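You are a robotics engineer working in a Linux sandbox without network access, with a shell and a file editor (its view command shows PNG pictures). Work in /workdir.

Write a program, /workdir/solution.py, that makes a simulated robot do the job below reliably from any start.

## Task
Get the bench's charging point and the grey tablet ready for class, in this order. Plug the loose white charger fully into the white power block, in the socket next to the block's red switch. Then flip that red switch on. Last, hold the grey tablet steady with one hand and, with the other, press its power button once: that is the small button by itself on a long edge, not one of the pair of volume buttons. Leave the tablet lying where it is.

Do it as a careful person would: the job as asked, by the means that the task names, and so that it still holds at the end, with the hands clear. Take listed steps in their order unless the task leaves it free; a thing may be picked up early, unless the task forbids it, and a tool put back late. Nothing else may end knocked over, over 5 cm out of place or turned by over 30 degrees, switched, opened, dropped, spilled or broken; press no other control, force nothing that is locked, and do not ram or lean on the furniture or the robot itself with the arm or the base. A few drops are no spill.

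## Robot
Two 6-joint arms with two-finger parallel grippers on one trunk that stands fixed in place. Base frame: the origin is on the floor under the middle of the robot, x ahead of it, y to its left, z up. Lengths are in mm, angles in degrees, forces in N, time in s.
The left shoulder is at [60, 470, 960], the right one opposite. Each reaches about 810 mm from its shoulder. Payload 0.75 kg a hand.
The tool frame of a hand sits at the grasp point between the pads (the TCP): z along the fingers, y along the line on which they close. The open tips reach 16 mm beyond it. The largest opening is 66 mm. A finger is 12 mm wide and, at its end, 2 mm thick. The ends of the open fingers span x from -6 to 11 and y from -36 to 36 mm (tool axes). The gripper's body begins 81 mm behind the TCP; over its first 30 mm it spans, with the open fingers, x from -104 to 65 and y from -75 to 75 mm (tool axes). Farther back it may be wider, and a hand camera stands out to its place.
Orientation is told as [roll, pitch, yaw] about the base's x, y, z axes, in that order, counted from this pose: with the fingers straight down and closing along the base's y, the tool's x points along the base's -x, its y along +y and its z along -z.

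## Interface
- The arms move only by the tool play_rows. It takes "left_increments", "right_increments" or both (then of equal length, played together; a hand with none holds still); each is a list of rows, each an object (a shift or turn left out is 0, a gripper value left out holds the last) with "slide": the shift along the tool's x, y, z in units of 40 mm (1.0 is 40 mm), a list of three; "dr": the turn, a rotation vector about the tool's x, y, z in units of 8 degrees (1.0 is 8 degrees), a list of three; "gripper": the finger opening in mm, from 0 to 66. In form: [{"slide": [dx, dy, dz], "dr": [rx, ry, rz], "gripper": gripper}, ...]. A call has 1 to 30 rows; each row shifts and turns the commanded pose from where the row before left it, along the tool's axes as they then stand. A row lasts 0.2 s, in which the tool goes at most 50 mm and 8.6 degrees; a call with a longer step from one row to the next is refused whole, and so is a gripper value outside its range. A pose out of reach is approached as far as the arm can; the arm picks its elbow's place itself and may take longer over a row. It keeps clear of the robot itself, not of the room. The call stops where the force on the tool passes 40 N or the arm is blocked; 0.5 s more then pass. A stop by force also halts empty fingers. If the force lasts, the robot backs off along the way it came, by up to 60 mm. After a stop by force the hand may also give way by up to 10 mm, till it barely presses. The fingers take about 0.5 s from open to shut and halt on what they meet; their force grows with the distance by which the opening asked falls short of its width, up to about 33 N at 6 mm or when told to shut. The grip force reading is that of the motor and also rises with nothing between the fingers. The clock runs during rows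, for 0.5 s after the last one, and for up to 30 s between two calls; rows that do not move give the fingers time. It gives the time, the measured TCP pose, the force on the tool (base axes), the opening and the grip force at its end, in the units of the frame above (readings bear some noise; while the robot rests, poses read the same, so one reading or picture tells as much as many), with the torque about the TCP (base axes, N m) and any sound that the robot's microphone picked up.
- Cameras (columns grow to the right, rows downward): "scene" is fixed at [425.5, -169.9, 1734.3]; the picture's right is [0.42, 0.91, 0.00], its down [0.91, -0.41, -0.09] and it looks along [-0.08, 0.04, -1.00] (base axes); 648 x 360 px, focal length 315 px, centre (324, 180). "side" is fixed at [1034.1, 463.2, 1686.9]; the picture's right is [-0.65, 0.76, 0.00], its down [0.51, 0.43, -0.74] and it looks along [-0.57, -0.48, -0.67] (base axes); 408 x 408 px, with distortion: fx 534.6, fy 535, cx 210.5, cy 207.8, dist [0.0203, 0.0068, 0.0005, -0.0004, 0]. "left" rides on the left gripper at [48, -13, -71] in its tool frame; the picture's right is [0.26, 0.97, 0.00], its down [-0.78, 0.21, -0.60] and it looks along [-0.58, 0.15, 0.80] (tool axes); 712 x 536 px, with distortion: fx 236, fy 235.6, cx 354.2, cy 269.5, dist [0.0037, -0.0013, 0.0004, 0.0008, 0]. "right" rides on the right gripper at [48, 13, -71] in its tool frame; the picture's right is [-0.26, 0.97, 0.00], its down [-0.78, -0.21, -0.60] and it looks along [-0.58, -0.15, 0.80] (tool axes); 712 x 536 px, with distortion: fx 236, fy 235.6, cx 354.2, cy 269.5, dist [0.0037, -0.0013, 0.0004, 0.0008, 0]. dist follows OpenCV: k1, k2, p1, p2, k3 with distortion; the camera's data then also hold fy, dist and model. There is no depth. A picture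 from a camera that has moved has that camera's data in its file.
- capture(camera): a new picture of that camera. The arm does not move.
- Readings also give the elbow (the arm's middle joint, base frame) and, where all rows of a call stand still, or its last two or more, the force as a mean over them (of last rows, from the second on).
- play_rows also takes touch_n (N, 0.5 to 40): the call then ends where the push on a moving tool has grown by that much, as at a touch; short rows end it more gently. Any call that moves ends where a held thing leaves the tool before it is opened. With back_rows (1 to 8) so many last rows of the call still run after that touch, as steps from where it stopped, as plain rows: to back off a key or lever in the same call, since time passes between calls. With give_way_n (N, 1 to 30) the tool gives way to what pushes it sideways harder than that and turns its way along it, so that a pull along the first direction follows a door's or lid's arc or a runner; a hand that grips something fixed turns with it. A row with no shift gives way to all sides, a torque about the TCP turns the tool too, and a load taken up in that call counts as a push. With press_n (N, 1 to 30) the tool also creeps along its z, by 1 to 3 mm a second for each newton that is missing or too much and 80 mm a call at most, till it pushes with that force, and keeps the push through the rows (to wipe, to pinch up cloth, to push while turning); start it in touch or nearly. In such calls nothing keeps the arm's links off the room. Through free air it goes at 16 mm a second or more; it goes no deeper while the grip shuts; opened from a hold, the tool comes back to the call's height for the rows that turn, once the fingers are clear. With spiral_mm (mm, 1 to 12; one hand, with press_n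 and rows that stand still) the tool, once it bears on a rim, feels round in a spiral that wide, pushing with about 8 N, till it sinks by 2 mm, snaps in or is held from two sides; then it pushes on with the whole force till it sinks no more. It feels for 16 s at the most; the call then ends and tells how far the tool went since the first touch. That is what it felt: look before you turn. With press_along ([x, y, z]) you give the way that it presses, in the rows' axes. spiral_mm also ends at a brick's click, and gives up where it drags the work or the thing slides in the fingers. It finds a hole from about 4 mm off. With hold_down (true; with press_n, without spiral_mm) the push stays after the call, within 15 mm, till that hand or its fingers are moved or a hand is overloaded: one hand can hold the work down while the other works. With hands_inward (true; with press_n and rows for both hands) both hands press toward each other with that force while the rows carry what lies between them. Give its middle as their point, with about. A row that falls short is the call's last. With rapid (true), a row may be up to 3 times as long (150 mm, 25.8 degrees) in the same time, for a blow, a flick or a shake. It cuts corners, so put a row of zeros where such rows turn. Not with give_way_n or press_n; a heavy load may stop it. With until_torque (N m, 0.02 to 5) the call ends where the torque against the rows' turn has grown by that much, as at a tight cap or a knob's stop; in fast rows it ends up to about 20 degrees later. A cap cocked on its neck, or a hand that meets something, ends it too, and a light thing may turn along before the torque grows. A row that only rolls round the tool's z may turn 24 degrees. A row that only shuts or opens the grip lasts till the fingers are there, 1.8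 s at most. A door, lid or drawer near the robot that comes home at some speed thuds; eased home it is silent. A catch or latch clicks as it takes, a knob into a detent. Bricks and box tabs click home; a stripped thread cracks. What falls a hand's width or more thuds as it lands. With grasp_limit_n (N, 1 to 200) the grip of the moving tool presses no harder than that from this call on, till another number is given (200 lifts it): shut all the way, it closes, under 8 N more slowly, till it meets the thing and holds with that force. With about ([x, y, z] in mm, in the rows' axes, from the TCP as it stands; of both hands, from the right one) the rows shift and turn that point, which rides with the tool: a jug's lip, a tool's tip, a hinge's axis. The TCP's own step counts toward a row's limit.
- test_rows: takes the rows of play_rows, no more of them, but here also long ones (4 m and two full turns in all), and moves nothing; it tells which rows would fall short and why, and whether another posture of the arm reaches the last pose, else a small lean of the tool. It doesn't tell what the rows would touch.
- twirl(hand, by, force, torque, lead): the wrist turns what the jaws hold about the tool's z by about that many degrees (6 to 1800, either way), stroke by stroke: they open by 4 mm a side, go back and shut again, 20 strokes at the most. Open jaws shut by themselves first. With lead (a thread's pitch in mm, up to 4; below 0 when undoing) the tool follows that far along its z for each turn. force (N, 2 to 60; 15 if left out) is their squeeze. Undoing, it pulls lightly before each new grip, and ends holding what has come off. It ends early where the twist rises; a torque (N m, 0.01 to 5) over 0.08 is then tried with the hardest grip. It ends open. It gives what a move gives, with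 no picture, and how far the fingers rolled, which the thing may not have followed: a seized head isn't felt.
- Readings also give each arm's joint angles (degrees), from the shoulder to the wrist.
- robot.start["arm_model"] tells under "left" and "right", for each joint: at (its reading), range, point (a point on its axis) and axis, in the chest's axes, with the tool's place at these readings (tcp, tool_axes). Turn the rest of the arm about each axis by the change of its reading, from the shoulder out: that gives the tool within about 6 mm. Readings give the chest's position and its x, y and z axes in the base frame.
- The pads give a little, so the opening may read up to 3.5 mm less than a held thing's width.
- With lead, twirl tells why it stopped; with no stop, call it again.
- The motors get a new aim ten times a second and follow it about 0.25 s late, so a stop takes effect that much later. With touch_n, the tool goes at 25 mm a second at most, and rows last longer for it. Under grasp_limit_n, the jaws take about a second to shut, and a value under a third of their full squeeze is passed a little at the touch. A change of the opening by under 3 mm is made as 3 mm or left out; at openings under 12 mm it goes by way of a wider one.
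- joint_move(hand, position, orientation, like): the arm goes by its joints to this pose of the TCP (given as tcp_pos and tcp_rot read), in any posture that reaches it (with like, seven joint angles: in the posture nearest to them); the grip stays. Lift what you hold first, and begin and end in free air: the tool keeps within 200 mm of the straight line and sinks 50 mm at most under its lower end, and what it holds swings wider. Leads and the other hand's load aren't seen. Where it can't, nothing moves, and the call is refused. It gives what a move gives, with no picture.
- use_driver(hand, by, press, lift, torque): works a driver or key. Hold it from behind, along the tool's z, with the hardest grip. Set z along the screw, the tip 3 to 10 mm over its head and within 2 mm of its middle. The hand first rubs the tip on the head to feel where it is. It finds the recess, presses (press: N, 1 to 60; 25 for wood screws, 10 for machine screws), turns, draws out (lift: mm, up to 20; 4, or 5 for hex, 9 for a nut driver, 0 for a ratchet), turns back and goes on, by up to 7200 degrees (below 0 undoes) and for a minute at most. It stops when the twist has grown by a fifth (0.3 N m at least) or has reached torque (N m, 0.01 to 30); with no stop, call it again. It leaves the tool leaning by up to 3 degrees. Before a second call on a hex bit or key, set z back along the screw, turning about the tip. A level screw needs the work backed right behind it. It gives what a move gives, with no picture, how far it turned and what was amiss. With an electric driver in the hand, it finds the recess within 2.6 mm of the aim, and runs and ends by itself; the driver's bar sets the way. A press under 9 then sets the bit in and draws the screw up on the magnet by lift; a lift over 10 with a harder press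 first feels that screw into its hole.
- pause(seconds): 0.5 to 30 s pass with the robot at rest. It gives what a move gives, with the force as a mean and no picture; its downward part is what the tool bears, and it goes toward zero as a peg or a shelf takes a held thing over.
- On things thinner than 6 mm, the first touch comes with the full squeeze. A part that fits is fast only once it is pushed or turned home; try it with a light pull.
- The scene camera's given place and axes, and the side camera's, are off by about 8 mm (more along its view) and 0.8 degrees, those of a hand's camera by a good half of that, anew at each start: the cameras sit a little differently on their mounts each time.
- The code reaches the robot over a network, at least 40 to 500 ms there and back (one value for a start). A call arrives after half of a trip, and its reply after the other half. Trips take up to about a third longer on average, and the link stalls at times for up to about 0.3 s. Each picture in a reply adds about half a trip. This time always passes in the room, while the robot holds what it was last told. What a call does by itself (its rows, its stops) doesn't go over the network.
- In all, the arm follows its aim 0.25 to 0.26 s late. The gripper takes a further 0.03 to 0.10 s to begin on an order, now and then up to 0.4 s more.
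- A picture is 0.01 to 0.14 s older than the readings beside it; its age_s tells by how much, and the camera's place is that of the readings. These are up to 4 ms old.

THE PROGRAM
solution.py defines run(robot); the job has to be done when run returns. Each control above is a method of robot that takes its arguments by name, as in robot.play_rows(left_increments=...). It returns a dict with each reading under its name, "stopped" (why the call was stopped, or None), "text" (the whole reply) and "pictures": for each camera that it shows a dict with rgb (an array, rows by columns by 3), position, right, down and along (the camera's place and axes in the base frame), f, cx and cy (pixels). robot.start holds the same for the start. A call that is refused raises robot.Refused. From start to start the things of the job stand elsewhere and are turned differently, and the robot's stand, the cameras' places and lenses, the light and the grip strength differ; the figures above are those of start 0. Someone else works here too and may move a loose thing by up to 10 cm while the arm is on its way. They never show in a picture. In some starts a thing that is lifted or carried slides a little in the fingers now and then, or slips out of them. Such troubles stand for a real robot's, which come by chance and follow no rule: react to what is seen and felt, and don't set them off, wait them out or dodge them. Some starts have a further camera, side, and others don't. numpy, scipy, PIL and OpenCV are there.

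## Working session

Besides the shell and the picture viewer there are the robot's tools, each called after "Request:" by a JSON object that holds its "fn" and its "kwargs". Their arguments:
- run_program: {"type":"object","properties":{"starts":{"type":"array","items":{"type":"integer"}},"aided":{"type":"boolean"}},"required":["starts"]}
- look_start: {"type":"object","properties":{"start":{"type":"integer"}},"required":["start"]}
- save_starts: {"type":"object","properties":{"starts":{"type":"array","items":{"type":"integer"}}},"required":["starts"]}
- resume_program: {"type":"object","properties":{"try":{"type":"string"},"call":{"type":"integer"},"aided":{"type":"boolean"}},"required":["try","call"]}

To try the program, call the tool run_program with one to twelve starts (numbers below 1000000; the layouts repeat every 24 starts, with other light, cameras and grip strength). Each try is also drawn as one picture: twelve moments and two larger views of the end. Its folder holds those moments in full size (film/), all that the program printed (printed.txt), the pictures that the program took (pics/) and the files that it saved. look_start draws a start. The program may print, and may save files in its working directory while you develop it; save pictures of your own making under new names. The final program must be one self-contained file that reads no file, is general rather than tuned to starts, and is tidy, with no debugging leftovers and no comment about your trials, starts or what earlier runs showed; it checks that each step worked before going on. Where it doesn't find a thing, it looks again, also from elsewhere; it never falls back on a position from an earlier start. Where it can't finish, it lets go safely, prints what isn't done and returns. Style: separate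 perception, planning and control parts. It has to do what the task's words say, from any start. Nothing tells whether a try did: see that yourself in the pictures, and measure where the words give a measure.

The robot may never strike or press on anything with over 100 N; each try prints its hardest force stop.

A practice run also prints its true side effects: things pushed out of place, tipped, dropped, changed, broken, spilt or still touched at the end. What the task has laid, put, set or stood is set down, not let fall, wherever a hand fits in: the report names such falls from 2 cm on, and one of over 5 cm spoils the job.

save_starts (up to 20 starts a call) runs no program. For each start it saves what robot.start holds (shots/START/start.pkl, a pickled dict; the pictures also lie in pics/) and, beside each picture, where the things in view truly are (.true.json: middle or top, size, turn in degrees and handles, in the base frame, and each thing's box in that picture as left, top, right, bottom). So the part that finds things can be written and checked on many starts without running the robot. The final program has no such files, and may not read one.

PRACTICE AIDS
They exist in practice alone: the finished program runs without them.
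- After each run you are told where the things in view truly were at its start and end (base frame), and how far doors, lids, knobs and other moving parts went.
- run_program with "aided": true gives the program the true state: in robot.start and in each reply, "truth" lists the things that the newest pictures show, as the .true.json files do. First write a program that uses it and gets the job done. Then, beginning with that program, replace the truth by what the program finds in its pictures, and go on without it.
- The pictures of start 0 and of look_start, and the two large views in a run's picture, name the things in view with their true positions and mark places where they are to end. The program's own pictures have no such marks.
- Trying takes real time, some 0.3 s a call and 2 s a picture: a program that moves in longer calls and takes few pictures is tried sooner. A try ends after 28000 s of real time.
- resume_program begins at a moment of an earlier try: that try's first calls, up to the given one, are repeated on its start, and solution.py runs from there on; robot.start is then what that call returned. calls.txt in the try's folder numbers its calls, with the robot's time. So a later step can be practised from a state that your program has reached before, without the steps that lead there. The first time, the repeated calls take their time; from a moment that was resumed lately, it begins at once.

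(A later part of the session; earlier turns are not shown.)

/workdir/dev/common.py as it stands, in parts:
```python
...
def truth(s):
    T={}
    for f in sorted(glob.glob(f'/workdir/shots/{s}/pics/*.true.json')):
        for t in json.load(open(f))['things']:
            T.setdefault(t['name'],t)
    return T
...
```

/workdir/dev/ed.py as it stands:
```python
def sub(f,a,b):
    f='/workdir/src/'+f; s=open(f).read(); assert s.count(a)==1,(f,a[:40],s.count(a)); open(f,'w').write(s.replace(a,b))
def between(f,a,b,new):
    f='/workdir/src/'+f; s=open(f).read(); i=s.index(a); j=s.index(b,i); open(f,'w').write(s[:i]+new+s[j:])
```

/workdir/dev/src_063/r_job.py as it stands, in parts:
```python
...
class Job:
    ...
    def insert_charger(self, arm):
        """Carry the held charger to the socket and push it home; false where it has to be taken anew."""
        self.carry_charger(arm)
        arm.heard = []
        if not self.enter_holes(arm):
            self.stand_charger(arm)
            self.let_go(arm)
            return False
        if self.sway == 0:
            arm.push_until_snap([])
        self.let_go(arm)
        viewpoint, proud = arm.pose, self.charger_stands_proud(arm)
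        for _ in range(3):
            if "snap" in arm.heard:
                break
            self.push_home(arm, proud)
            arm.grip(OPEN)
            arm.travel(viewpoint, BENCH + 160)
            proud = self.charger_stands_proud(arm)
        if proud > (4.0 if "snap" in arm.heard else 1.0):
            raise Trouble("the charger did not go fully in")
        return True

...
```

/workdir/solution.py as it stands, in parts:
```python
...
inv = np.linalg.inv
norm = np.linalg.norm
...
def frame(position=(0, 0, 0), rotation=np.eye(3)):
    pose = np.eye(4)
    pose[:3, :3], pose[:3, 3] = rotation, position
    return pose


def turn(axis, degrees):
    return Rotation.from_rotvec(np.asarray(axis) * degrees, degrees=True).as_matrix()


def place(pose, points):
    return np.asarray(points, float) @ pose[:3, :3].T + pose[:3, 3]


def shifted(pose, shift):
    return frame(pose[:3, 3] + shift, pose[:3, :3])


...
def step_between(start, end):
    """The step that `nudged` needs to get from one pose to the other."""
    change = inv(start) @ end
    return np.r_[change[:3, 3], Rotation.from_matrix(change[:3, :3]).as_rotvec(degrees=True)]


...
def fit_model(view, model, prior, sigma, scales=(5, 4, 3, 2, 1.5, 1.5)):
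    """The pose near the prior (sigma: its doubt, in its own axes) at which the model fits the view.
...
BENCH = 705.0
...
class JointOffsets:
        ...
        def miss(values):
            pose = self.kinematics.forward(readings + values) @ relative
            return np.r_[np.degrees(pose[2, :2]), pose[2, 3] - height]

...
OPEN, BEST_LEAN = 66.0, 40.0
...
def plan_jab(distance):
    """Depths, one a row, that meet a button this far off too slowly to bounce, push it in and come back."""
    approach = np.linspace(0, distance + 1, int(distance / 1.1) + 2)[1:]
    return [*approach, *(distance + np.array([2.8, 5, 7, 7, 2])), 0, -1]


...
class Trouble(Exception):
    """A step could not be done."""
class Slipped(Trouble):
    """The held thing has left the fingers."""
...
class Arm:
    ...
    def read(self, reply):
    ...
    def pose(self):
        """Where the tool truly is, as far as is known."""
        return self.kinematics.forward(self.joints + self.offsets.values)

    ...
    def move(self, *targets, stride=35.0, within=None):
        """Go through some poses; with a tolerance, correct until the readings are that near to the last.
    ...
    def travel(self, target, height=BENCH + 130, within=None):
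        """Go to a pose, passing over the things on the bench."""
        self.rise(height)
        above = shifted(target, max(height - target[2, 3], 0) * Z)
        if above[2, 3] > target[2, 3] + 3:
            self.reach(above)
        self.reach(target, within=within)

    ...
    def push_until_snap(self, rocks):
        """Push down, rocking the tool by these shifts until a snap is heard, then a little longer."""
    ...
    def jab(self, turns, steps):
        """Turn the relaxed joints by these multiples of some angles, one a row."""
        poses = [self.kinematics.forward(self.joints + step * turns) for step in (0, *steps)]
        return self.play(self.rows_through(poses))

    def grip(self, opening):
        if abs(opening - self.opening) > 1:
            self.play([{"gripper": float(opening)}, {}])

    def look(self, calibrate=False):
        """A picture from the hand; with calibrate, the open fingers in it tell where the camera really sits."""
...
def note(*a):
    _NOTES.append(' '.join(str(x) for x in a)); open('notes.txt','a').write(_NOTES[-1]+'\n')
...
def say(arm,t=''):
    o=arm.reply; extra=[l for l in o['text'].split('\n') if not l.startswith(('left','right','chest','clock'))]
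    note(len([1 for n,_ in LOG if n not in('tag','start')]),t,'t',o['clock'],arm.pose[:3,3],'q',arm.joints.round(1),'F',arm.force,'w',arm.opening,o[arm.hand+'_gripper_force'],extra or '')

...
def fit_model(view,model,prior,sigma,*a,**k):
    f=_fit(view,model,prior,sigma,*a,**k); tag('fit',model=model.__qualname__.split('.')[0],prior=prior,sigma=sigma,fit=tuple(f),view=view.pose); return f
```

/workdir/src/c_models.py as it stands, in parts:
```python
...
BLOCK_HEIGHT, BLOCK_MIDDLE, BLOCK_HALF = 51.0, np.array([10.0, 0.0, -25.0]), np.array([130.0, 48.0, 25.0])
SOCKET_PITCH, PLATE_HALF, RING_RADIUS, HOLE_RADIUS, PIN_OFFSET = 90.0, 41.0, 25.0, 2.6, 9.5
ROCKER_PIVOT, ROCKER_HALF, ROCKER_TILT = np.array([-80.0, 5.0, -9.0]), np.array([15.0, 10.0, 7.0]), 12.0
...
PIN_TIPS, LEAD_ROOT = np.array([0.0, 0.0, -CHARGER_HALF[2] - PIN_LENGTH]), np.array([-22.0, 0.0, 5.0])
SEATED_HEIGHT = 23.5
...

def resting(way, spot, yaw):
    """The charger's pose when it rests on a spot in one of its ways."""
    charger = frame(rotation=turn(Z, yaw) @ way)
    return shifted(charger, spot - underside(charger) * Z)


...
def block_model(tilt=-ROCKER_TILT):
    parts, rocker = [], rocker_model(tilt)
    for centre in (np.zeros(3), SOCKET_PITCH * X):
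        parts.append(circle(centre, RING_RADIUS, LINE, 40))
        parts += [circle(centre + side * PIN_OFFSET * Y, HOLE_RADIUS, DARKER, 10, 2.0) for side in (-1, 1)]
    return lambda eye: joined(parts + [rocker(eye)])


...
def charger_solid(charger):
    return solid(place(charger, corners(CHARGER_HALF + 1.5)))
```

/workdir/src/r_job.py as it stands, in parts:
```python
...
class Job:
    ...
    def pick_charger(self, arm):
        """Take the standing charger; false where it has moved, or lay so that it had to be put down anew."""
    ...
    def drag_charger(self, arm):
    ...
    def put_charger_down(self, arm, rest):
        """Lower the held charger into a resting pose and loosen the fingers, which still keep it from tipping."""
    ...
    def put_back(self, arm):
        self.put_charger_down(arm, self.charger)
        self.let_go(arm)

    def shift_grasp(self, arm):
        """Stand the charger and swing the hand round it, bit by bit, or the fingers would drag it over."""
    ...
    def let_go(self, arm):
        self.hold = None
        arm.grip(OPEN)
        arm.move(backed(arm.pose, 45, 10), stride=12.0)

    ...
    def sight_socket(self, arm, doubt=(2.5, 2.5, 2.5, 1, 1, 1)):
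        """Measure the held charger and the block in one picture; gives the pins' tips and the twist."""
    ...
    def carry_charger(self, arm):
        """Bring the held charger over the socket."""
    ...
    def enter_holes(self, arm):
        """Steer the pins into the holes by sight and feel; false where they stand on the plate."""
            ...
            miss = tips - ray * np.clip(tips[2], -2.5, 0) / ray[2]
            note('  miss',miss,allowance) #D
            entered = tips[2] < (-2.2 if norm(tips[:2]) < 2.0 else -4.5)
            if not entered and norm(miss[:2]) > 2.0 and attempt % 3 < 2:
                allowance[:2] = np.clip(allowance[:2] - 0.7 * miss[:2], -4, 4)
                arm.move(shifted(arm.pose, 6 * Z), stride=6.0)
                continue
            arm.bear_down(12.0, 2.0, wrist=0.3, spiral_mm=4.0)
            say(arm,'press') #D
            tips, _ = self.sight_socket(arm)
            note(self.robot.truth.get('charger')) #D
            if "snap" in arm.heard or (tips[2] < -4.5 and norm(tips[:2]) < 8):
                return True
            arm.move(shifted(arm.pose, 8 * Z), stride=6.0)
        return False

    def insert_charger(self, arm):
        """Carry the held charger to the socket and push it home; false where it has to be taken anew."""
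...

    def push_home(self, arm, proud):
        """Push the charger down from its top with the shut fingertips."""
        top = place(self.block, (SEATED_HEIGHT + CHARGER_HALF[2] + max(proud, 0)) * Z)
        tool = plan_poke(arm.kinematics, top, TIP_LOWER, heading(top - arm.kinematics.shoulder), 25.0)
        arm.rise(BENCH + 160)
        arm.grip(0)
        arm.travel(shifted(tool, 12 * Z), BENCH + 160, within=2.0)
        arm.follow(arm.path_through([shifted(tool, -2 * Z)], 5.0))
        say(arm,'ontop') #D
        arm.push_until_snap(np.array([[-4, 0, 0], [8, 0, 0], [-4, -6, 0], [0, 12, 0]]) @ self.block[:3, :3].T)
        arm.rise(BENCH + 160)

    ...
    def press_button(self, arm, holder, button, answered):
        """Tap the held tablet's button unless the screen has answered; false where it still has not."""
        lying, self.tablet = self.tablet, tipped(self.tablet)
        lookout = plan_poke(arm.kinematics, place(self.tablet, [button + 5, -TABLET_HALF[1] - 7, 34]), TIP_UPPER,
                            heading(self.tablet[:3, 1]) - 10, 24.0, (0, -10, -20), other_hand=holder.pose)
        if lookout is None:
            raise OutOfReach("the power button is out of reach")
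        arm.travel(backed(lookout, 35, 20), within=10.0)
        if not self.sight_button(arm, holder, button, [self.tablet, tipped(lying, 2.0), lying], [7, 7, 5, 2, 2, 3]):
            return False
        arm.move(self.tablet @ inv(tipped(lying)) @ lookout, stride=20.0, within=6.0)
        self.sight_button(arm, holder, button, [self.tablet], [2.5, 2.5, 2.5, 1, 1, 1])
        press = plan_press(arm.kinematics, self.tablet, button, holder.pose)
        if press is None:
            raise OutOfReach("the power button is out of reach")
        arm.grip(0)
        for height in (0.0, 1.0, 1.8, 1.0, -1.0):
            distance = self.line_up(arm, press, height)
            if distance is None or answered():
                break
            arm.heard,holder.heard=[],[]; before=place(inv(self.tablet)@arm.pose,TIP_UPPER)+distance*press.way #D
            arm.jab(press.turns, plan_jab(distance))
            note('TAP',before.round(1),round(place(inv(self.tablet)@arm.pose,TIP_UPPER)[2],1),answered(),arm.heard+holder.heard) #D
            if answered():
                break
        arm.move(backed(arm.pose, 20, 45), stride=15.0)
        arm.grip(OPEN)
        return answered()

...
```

View /workdir/dev/a.png

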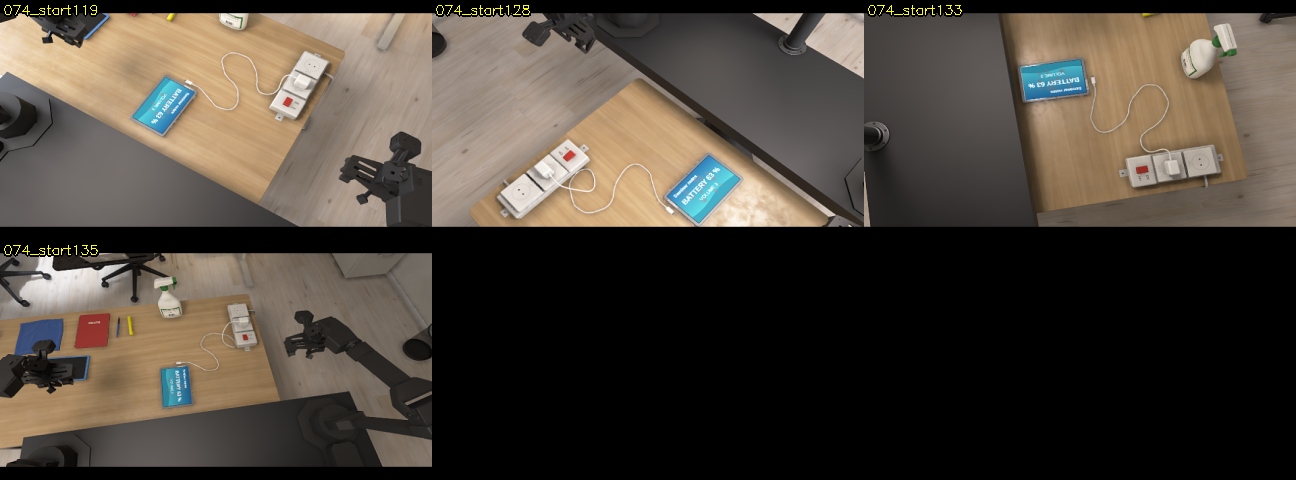

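```bash
cd /workdir/dev; cat > e.py <<'E'
from ed import *
sub('r_job.py','''            arm.jab(press.turns, plan_jab(distance))
''','''            arm.heard = []
            arm.jab(press.turns, plan_jab(distance))
''')
sub('r_job.py','''            if answered():
                break
        arm.move(backed''','''            if answered():
                break
            if "click" in arm.heard:
                print("The power button clicked but the screen did not change; it may have gone in twice.")
        arm.move(backed''')
E
python3 e.py; cat > final.sh <<'E'
#!/bin/bash
cd /workdir; cat src/[a-y]_*.py | grep -v '#D$' > solution.py; python3 -m py_compile solution.py
awk 'length>120{print "LONG",NR,length}' solution.py; grep -nE "note\(|say\(|truth|tag\(|open\(" solution.py; wc -l solution.py
python3 - <<'P'
import ast,re
s=open('/workdir/solution.py').read(); t=ast.parse(s); names=set()
for n in ast.walk(t):
    if isinstance(n,(ast.FunctionDef,ast.ClassDef)): names.add(n.name)
    elif isinstance(n,ast.Name) and isinstance(n.ctx,ast.Store): names.add(n.id)
    elif isinstance(n,ast.Attribute) and isinstance(n.ctx,ast.Store): names.add(n.attr)
    elif isinstance(n,ast.alias): names.add(n.asname or n.name)
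loads={n.id for n in ast.walk(t) if isinstance(n,ast.Name) and isinstance(n.ctx,ast.Load)}|{n.attr for n in ast.walk(t) if isinstance(n,ast.Attribute) and isinstance(n.ctx,ast.Load)}
print('unused',sorted(names-loads))
for f in ast.walk(t):
    if isinstance(f,ast.FunctionDef):
        st={n.id for n in ast.walk(f) if isinstance(n,ast.Name) and isinstance(n.ctx,ast.Store)}|{a.arg for a in f.args.args}
        ld={n.id for n in ast.walk(f) if isinstance(n,ast.Name) and isinstance(n.ctx,ast.Load)}
        if st-ld-{'_','self'}: print(f.name,st-ld-{'_','self'})
import builtins
defined=names|set(dir(builtins))|{a.arg for n in ast.walk(t) if isinstance(n,ast.arguments) for a in n.args+[x for x in (n.vararg,n.kwarg) if x]+n.kwonlyargs}|{n.name for n in ast.walk(t) if isinstance(n,ast.ExceptHandler)}
print('undefined',{n.id for n in ast.walk(t) if isinstance(n,ast.Name)}-defined)
P
E
chmod +x final.sh; ./final.sh; sed -n '/^# The job/,$p' ../solution.py | sed -n 1,300p
```

```text
1728 solution.py
unused ['PLATE_HALF', '_', '__init__']
undefined set()
# The job
# ======================================================================================

Kind = namedtuple("Kind", "name spot measure distance lean")
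BLOCK = Kind("power block", spot_block, measure_block, 190.0, 15.0)
TABLET = Kind("grey tablet", spot_tablet, measure_tablet, 230.0, 20.0)


class Job:
    def __init__(self, robot):
        self.robot = robot
        self.right, self.left = Arm(robot, "right"), Arm(robot, "left")
        self.overview = self.block = self.charger = self.tablet = self.hold = None
        self.yaw = self.sway = 0.0
        self.empty_places = []

    # ---- Finding things ----

    def sightings(self, kind, arm):
        """Rough poses of a thing: from the fixed cameras, then from the hand at several places."""
        arm.park()
        cameras = [camera for camera in ("scene", "side") if camera in self.robot.start["pictures"]]
        views = [View(self.robot.capture(camera=camera)["pictures"][camera]) for camera in cameras]
        self.overview = views[0]
        for rank in zip_longest(*(kind.spot(view) for view in views)):
            yield from rank
        side = np.sign(arm.kinematics.shoulder[1])
        for x, y in ((360, 120), (560, 260), (340, -60), (520, 60), (360, 320)):
            lookout = plan_view(arm.kinematics, np.array([x, side * y, BENCH]), 340.0)
            if lookout is not None:
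                arm.travel(lookout)
                yield from kind.spot(arm.look())

    def inspect(self, kind, arm, rough, yaw=None):
        """Measure a thing from above, at or near a rough pose; gives the fit and its view, or None."""
        for _ in range(3):
            middle = rough[:3, 3]
            tool = plan_view(arm.kinematics, middle, kind.distance, yaw, kind.lean)
            if tool is None:
                return None
            arm.grip(OPEN)
            arm.travel(tool)
            view = arm.look(calibrate=True)
            near = [pose for pose in kind.spot(view) if norm(pose[:2, 3] - middle[:2]) < 150]
            fit = next(filter(None, (kind.measure(view, pose) for pose in near[:2] + [rough])), None)
            rough = fit.pose if fit else near[0] if near else rough
            if norm(rough[:2, 3] - middle[:2]) < (45 if fit else 20):
                return fit and (fit, view)
        return None

    def find(self, kind, arm, *guesses):
        """Find a thing, first where it is thought to be, and measure it from near by."""
        tried = []
        for rough in chain(guesses, self.sightings(kind, arm)):
            if rough is not None and sum(norm(rough[:2, 3] - spot) < 20 for spot in tried) < 2:
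                tried.append(rough[:2, 3])
                found = self.inspect(kind, arm, rough)
                if found:
                    return found[0]
        raise Trouble(f"the {kind.name} was not found")

    # ---- Plugging in ----

    def plug_in(self):
        arm = self.right
        self.left.park()
        self.block = levelled(arm.learn(self.find(BLOCK, arm), BENCH + BLOCK_HEIGHT))
        # The lead has to leave toward the middle of the bench, or it would double back under the charger.
        self.yaw = 90.0 * np.sign(place(inv(self.block), arm.kinematics.shoulder)[1])
        for _ in range(20):
            try:
                if self.pick_charger(arm) and self.insert_charger(arm):
                    return
            except Slipped:
                print("The charger slipped in the fingers; taking it anew.")
                if self.hold is not None:
                    self.charger, self.hold = arm.pose @ self.hold, None
        raise Trouble("the charger would not go in")

    def find_charger(self, arm):
        """Once the hand has been at the charger, it may lie in any way, also on the block."""
        fallen = self.charger is not None

        def spot(view):
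            return [pose for pose in spot_charger(view) if block_distance(self.block, pose[:3, 3]) > 10
                    and norm(pose[:2, 3] - arm.kinematics.shoulder[:2]) < 760]

        def measure(view, rough):
            on_block = block_distance(self.block, np.r_[rough[:2, 3], BENCH + BLOCK_HEIGHT / 2]) == 0
            fit = measure_charger(view, rough, BENCH + BLOCK_HEIGHT * on_block, fallen)
            return fit if fit and sum(gap(fit.pose, pose)[0] < 35 for pose in self.empty_places) < 2 else None

        guesses = [self.charger]
        if fallen and block_distance(self.block, self.charger[:3, 3]) < 120:
            guesses += [self.block @ frame(x * X) for x in (0, 45, -45, 90, -90)]
        self.settle_charger(arm, self.find(Kind("charger", spot, measure, 190.0, 10.0), arm, *guesses), learn=True)

    def settle_charger(self, arm, fit, learn):
        """Take in where the resting charger is seen; where it stands on the bench, the arm can learn from it."""
        learn = learn and fit.pose[2, 2] > 0.98 and abs(underside(fit.pose) - BENCH) < 15
        self.charger = aligned(arm.learn(fit, BENCH - PIN_TIPS[2]) if learn else fit.pose, Z, 8.0)

    def pick_charger(self, arm):
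        """Take the standing charger; false where it has moved, or lay so that it had to be put down anew."""
        self.find_charger(arm)
        grasp, rest = plan_grasp(arm.kinematics, self.block, self.charger), None
        if grasp is None:
            plan = plan_righting(arm.kinematics, self.block, self.charger, self.free_spots(), self.yaw)
            if plan is None:
                self.drag_charger(arm)
                return False
            grasp, rest = plan
        if not self.approach_charger(arm, grasp):
            return False
        self.lift_charger(arm)
        if rest is not None:
            self.put_charger_down(arm, rest)
            self.let_go(arm)
        return rest is None

    def drag_charger(self, arm):
        print("The fingers cannot get round the charger where it seems to lie.")
        self.empty_places.append(self.charger)
        drag = plan_drag(arm.kinematics, self.block, self.charger)
        if drag is not None:
            arm.grip(0)
            arm.travel(shifted(drag[0], 20 * Z), within=3.0)
            arm.move(*drag, stride=8.0)
            arm.rise(BENCH + 100)

    def sight_charger(self, view, doubt):
        return fit_model(view, charger_model, self.charger, own_doubt(self.charger, doubt))

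    def approach_charger(self, arm, grasp):
        """Steer the open fingers round the charger by sight; false where it is no longer there."""
        arm.travel(backed(self.charger @ grasp, 65, 15), BENCH + 165)
        fit = self.sight_charger(arm.look(), [7, 7, 5, 1.5, 1.5, 4])
        if fit.support < 0.6:
            self.empty_places.append(self.charger)
            return False
        self.settle_charger(arm, fit, learn=True)
        arm.move(backed(self.charger @ grasp, 25), stride=12.0, within=4.0)
        for doubt in [[3, 3, 3, 1, 1, 2]] + [[2, 2, 2, 1, 1, 1.5]] * 3:
            view = arm.look()
            fit = self.sight_charger(view, doubt)
            # A finger that brushes the lead turns the charger; the fingers set it square again as they shut.
            turned = self.sight_charger(view, [5, 5, 2, 2, 2, 12]) if fit.support < 0.6 else fit
            brushed = turned.support > fit.support + 0.08
            fit = turned if brushed else fit
            if fit.support < 0.45:
                arm.move(backed(arm.pose, 40, 20), stride=15.0)
                return False
            self.settle_charger(arm, fit, learn=False)
            miss = step_between(self.charger @ grasp, arm.pose)
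            if abs(miss[2]) < 10 if brushed else abs(miss[1]) < 1.2 and norm(miss[:3]) < 3.5:
                break
            arm.move(self.charger @ grasp, stride=12.0, within=1.5)
        return True

    def lift_charger(self, arm):
        """Shut the fingers round the charger and raise it a little; it is put back where it slides far."""
        self.hold = inv(arm.pose) @ self.charger
        arm.grip(0)
        arm.move(shifted(arm.pose, 25 * Z), stride=12.0)
        self.track_charger(arm, arm.look(), [2, 0.7, 2, 0.5, 2, 0.5])
        raised = (arm.pose @ self.hold)[2, 3] - self.charger[2, 3]
        if place(inv(self.hold), PADS)[2] > CHARGER_HALF[2] - 10:
            arm.move(shifted(arm.pose, -raised * Z), stride=8.0)
            self.let_go(arm)
            raise Slipped("the charger hangs by its edge")

    def track_charger(self, arm, view, doubt=(1, 0.7, 1, 0.5, 1, 0.5)):
        """Measure how the charger lies between the fingers."""
        if arm.opening < 20:
            raise Slipped("the charger left the fingers")
        prior = arm.pose @ squared(self.hold)
        steady = fit_model(view, charger_model, prior, doubt)
        slid = fit_model(view, charger_model, shifted(prior, -6 * Z), [8, 0.7, 11, 0.5, 10, 0.5])
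        fit = slid if slid.support > steady.support + 0.08 else steady
        if fit.support > 0.4:
            self.hold = inv(arm.pose) @ fit.pose

    def grasp_will_do(self, arm):
        """The hand has to lean well over for its camera to see the pins, and to reach a far socket."""
        if abs(self.hold[1, 0]) > 0.7:
            return True
        sway, best = (plan_sway(arm.kinematics, self.block, self.yaw, tool) for tool in (inv(self.hold), side_grasp()))
        distance, angle = gap(inv(self.hold), side_grasp())
        return sway is not None and sway < (best or 0) + 2.5 and distance < 20 and angle < 23

    def free_spots(self):
        return free_spots(self.overview, self.block)

    def put_charger_down(self, arm, rest):
        """Lower the held charger into a resting pose and loosen the fingers, which still keep it from tipping."""
        above = shifted(rest @ inv(self.hold), 30 * Z)
        way = norm(above[:2, 3] - arm.pose[:2, 3])
        if way > 30 or gap(above, arm.pose)[1] > 30:
            arm.travel(above, BENCH + (90 if way < 50 else 130), within=5.0)
            self.track_charger(arm, arm.look())
        arm.move(shifted(rest @ inv(self.hold), 8 * Z), stride=5.0, within=2.0)
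        self.track_charger(arm, arm.look())
        arm.move(shifted(rest @ inv(self.hold), -3 * Z), stride=5.0)
        self.charger, self.hold = aligned(arm.pose @ self.hold, Z), None
        arm.grip(arm.opening + 10)

    def put_back(self, arm):
        self.put_charger_down(arm, self.charger)
        self.let_go(arm)

    def shift_grasp(self, arm):
        """Stand the charger and swing the hand round it, bit by bit, or the fingers would drag it over."""
        rest = plan_rest(arm.kinematics, self.free_spots(), self.yaw, inv(self.hold))
        if rest is None:
            raise Trouble("there is no place to stand the charger")
        for _ in range(4):
            lean = min(lean_of(self.hold) + 46, BEST_LEAN)
            self.put_charger_down(arm, rest)
            arm.move(*pivoting(arm.pose, self.charger @ side_grasp(lean), PADS), within=2.5)
            self.lift_charger(arm)
            if lean_of(self.hold) > BEST_LEAN - 16:
                break

    def let_go(self, arm):
        self.hold = None
        arm.grip(OPEN)
        arm.move(backed(arm.pose, 45, 10), stride=12.0)

    def over_socket(self, arm, height):
        """The tool's pose that has the held charger's pins this high above the holes."""
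        self.sway = plan_sway(arm.kinematics, self.block, self.yaw, inv(self.hold), self.sway)
        if self.sway is None:
            raise OutOfReach("the socket is out of reach")
        return shifted(entry_pose(self.block, self.yaw, self.sway) @ inv(self.hold), height * self.block[:3, 2])

    def sight_socket(self, arm, doubt=(2.5, 2.5, 2.5, 1, 1, 1)):
        """Measure the held charger and the block in one picture; gives the pins' tips and the twist."""
        view = arm.look()
        self.track_charger(arm, view)
        charger = arm.pose @ self.hold
        view.blockers.append(charger_solid(charger))
        fit = fit_model(view, block_model(), self.block, doubt)
        if fit.support > 0.55:
            self.block = fit.pose
        entry = entry_pose(self.block, self.yaw, self.sway)
        return place(inv(self.block) @ charger, PIN_TIPS), gap(entry, charger)[1]

    def carry_charger(self, arm):
        """Bring the held charger over the socket."""
        for _ in range(2):
            if not self.grasp_will_do(arm):
                self.shift_grasp(arm)
        self.sway = 0.0
        above = self.over_socket(arm, 38)
        arm.rise(above[2, 3])
        arm.reach(above, stride=25.0, within=8.0)
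        self.sight_socket(arm, [8, 8, 8, 2, 2, 3])

    def enter_holes(self, arm):
        """Steer the pins into the holes by sight and feel; false where they stand on the plate."""
        arm.move(self.over_socket(arm, 14), stride=8.0, within=3.0)
        allowance, arm.heard = np.zeros(3), []
        for attempt in range(6):
            for _ in range(5):
                tips, twist = self.sight_socket(arm)
                if norm(tips[:2] - allowance[:2]) < 1.0 and 1.5 < tips[2] < 7 and twist < 1.8:
                    break
                arm.move(shifted(self.over_socket(arm, 4), self.block[:3, :3] @ allowance), stride=8.0, within=1.2)
            arm.follow(arm.path_through([shifted(self.over_socket(arm, -5), self.block[:3, :3] @ allowance)], 3.0))
            tips, _ = self.sight_socket(arm)
            # Pins that stand on the plate are at its height, which settles their distance from the camera.
            ray = tips - place(inv(self.block) @ arm.pose, arm.mount[:3, 3])
            miss = tips - ray * np.clip(tips[2], -2.5, 0) / ray[2]
            entered = tips[2] < (-2.2 if norm(tips[:2]) < 2.0 else -4.5)
            if not entered and norm(miss[:2]) > 2.0 and attempt % 3 < 2:
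                allowance[:2] = np.clip(allowance[:2] - 0.7 * miss[:2], -4, 4)
                arm.move(shifted(arm.pose, 6 * Z), stride=6.0)
                continue
            arm.bear_down(12.0, 2.0, wrist=0.3, spiral_mm=4.0)
            tips, _ = self.sight_socket(arm)
            if "snap" in arm.heard or (tips[2] < -4.5 and norm(tips[:2]) < 8):
                return True
            arm.move(shifted(arm.pose, 8 * Z), stride=6.0)
        return False

    def insert_charger(self, arm):
        """Carry the held charger to the socket and push it home; false where it has to be taken anew."""
        try:
            self.carry_charger(arm)
            entered = self.enter_holes(arm)
        except OutOfReach:
            entered = False
        if not entered:
            self.put_back(arm)
            return False
        if self.sway == 0:
            arm.push_until_snap([])
        self.let_go(arm)
        viewpoint, proud = arm.pose, self.charger_stands_proud(arm)
        for pushes in range(3):
```

```bash
cd /workdir/dev; grep -h "^  proud" ../runs/0[3-7]*/notes.txt | awk '{print $2}' | sort -n | head -8 | tr '\n' ' '; cat > e.py <<'E'
from ed import *
sub('c_models.py','SOCKET_PITCH, PLATE_HALF, RING_RADIUS, HOLE_RADIUS, PIN_OFFSET = 90.0, 41.0, 25.0, 2.6, 9.5','SOCKET_PITCH, RING_RADIUS, HOLE_RADIUS, PIN_OFFSET = 90.0, 25.0, 2.6, 9.5')
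sub('r_job.py','"""Take the standing charger; false','"""Take the charger for plugging in; false')
sub('r_job.py','''            if abs(miss[2]) < 10 if brushed else abs(miss[1]) < 1.2 and norm(miss[:3]) < 3.5:
                break''','''            if (brushed and abs(miss[2]) < 10) or (abs(miss[1]) < 1.2 and norm(miss[:3]) < 3.5):
                break''')
sub('r_job.py','''    def drag_charger(self, arm):
''','''    def drag_charger(self, arm):
        """Draw a charger that lies against the block out into the open."""
''')
between('r_job.py','    def insert_charger(','    def push_home(','''    def insert_charger(self, arm):
        """Carry the held charger to the socket and leave it in the holes; false where it has to be taken anew."""
        try:
            self.carry_charger(arm)
            entered = self.enter_holes(arm)
            if entered and self.sway == 0:
                arm.push_until_snap([])
        except OutOfReach:
            entered = False
        except Slipped:
            entered = self.hold is not None and pins_are_in(self.block, arm.pose @ self.hold)
            if not entered:
                raise
        if not entered:
            self.put_charger_down(arm, self.charger)
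        self.let_go(arm)
        return entered

    def seat_charger(self, arm):
        """Push the charger down until it has snapped in and is seen to be fully in."""
        viewpoint, proud = arm.pose, self.charger_stands_proud(arm)
        for pushes in range(3):
            if "snap" in arm.heard and (pushes or proud < 0.7):
                break
            self.push_home(arm, proud)
            arm.grip(OPEN)
            arm.travel(viewpoint, BENCH + 160)
            proud = self.charger_stands_proud(arm)
        if proud > (4.0 if "snap" in arm.heard else 1.0):
            raise Trouble("the charger did not go fully in")

    def charger_stands_proud(self, arm):
        """How far the charger in the socket is from being fully in."""
        view, seat = arm.look(), frame(SEATED_HEIGHT * Z, turn(Z, self.yaw))
        charger = fit_model(view, charger_model, self.block @ shifted(seat, 2 * Z), [2, 2, 4, 3, 2, 1])
        self.charger = charger.pose
        if charger.support < 0.35 and "snap" not in arm.heard:
            raise Slipped("the charger is not in the socket")
        view.blockers.append(charger_solid(charger.pose))
        block = fit_model(view, block_model(), self.block, [2.5, 2.5, 2.5, 1, 1, 1])
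        if block.support > 0.55:
            self.block = block.pose
        note('  proud',round(charger.support,2),round(block.support,2),step_between(self.block@seat,charger.pose),self.robot.truth.get('charger')) #D
        return place(inv(self.block), charger.pose[:3, 3])[2] - SEATED_HEIGHT

''')
between('r_job.py','    def put_back(','    def shift_grasp(','')
sub('r_job.py','''                if self.pick_charger(arm) and self.insert_charger(arm):
                    return
''','''                if self.pick_charger(arm) and self.insert_charger(arm):
                    self.seat_charger(arm)
                    return
''')
sub('r_job.py','''            if "snap" in arm.heard or (tips[2] < -4.5 and norm(tips[:2]) < 8):''','''            if "snap" in arm.heard or pins_are_in(self.block, arm.pose @ self.hold):''')
sub('r_job.py','''            say(arm,'press') #D
            tips, _ = self.sight_socket(arm)''','''            say(arm,'press') #D
            self.sight_socket(arm)''')
sub('c_models.py','''def resting(way''','''def pins_are_in(block, charger):
    tips = place(inv(block) @ charger, PIN_TIPS)
    return tips[2] < -4.5 and norm(tips[:2]) < 8


def resting(way''')
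E
python3 e.py; ./final.sh; sed -n '/    def push_home/,$p' ../solution.py | head -5
```

```text
0.54 0.56 0.56 0.57 0.59 0.59 0.59 0.6 1740 solution.py
unused ['_', '__init__']
undefined set()
    def push_home(self, arm, proud):
        """Push the charger down from its top with the shut fingertips."""
        top = place(self.block, (SEATED_HEIGHT + CHARGER_HALF[2] + max(proud, 0)) * Z)
        tool = plan_poke(arm.kinematics, top, TIP_LOWER, heading(top - arm.kinematics.shoulder), 25.0)
        arm.rise(BENCH + 160)
```

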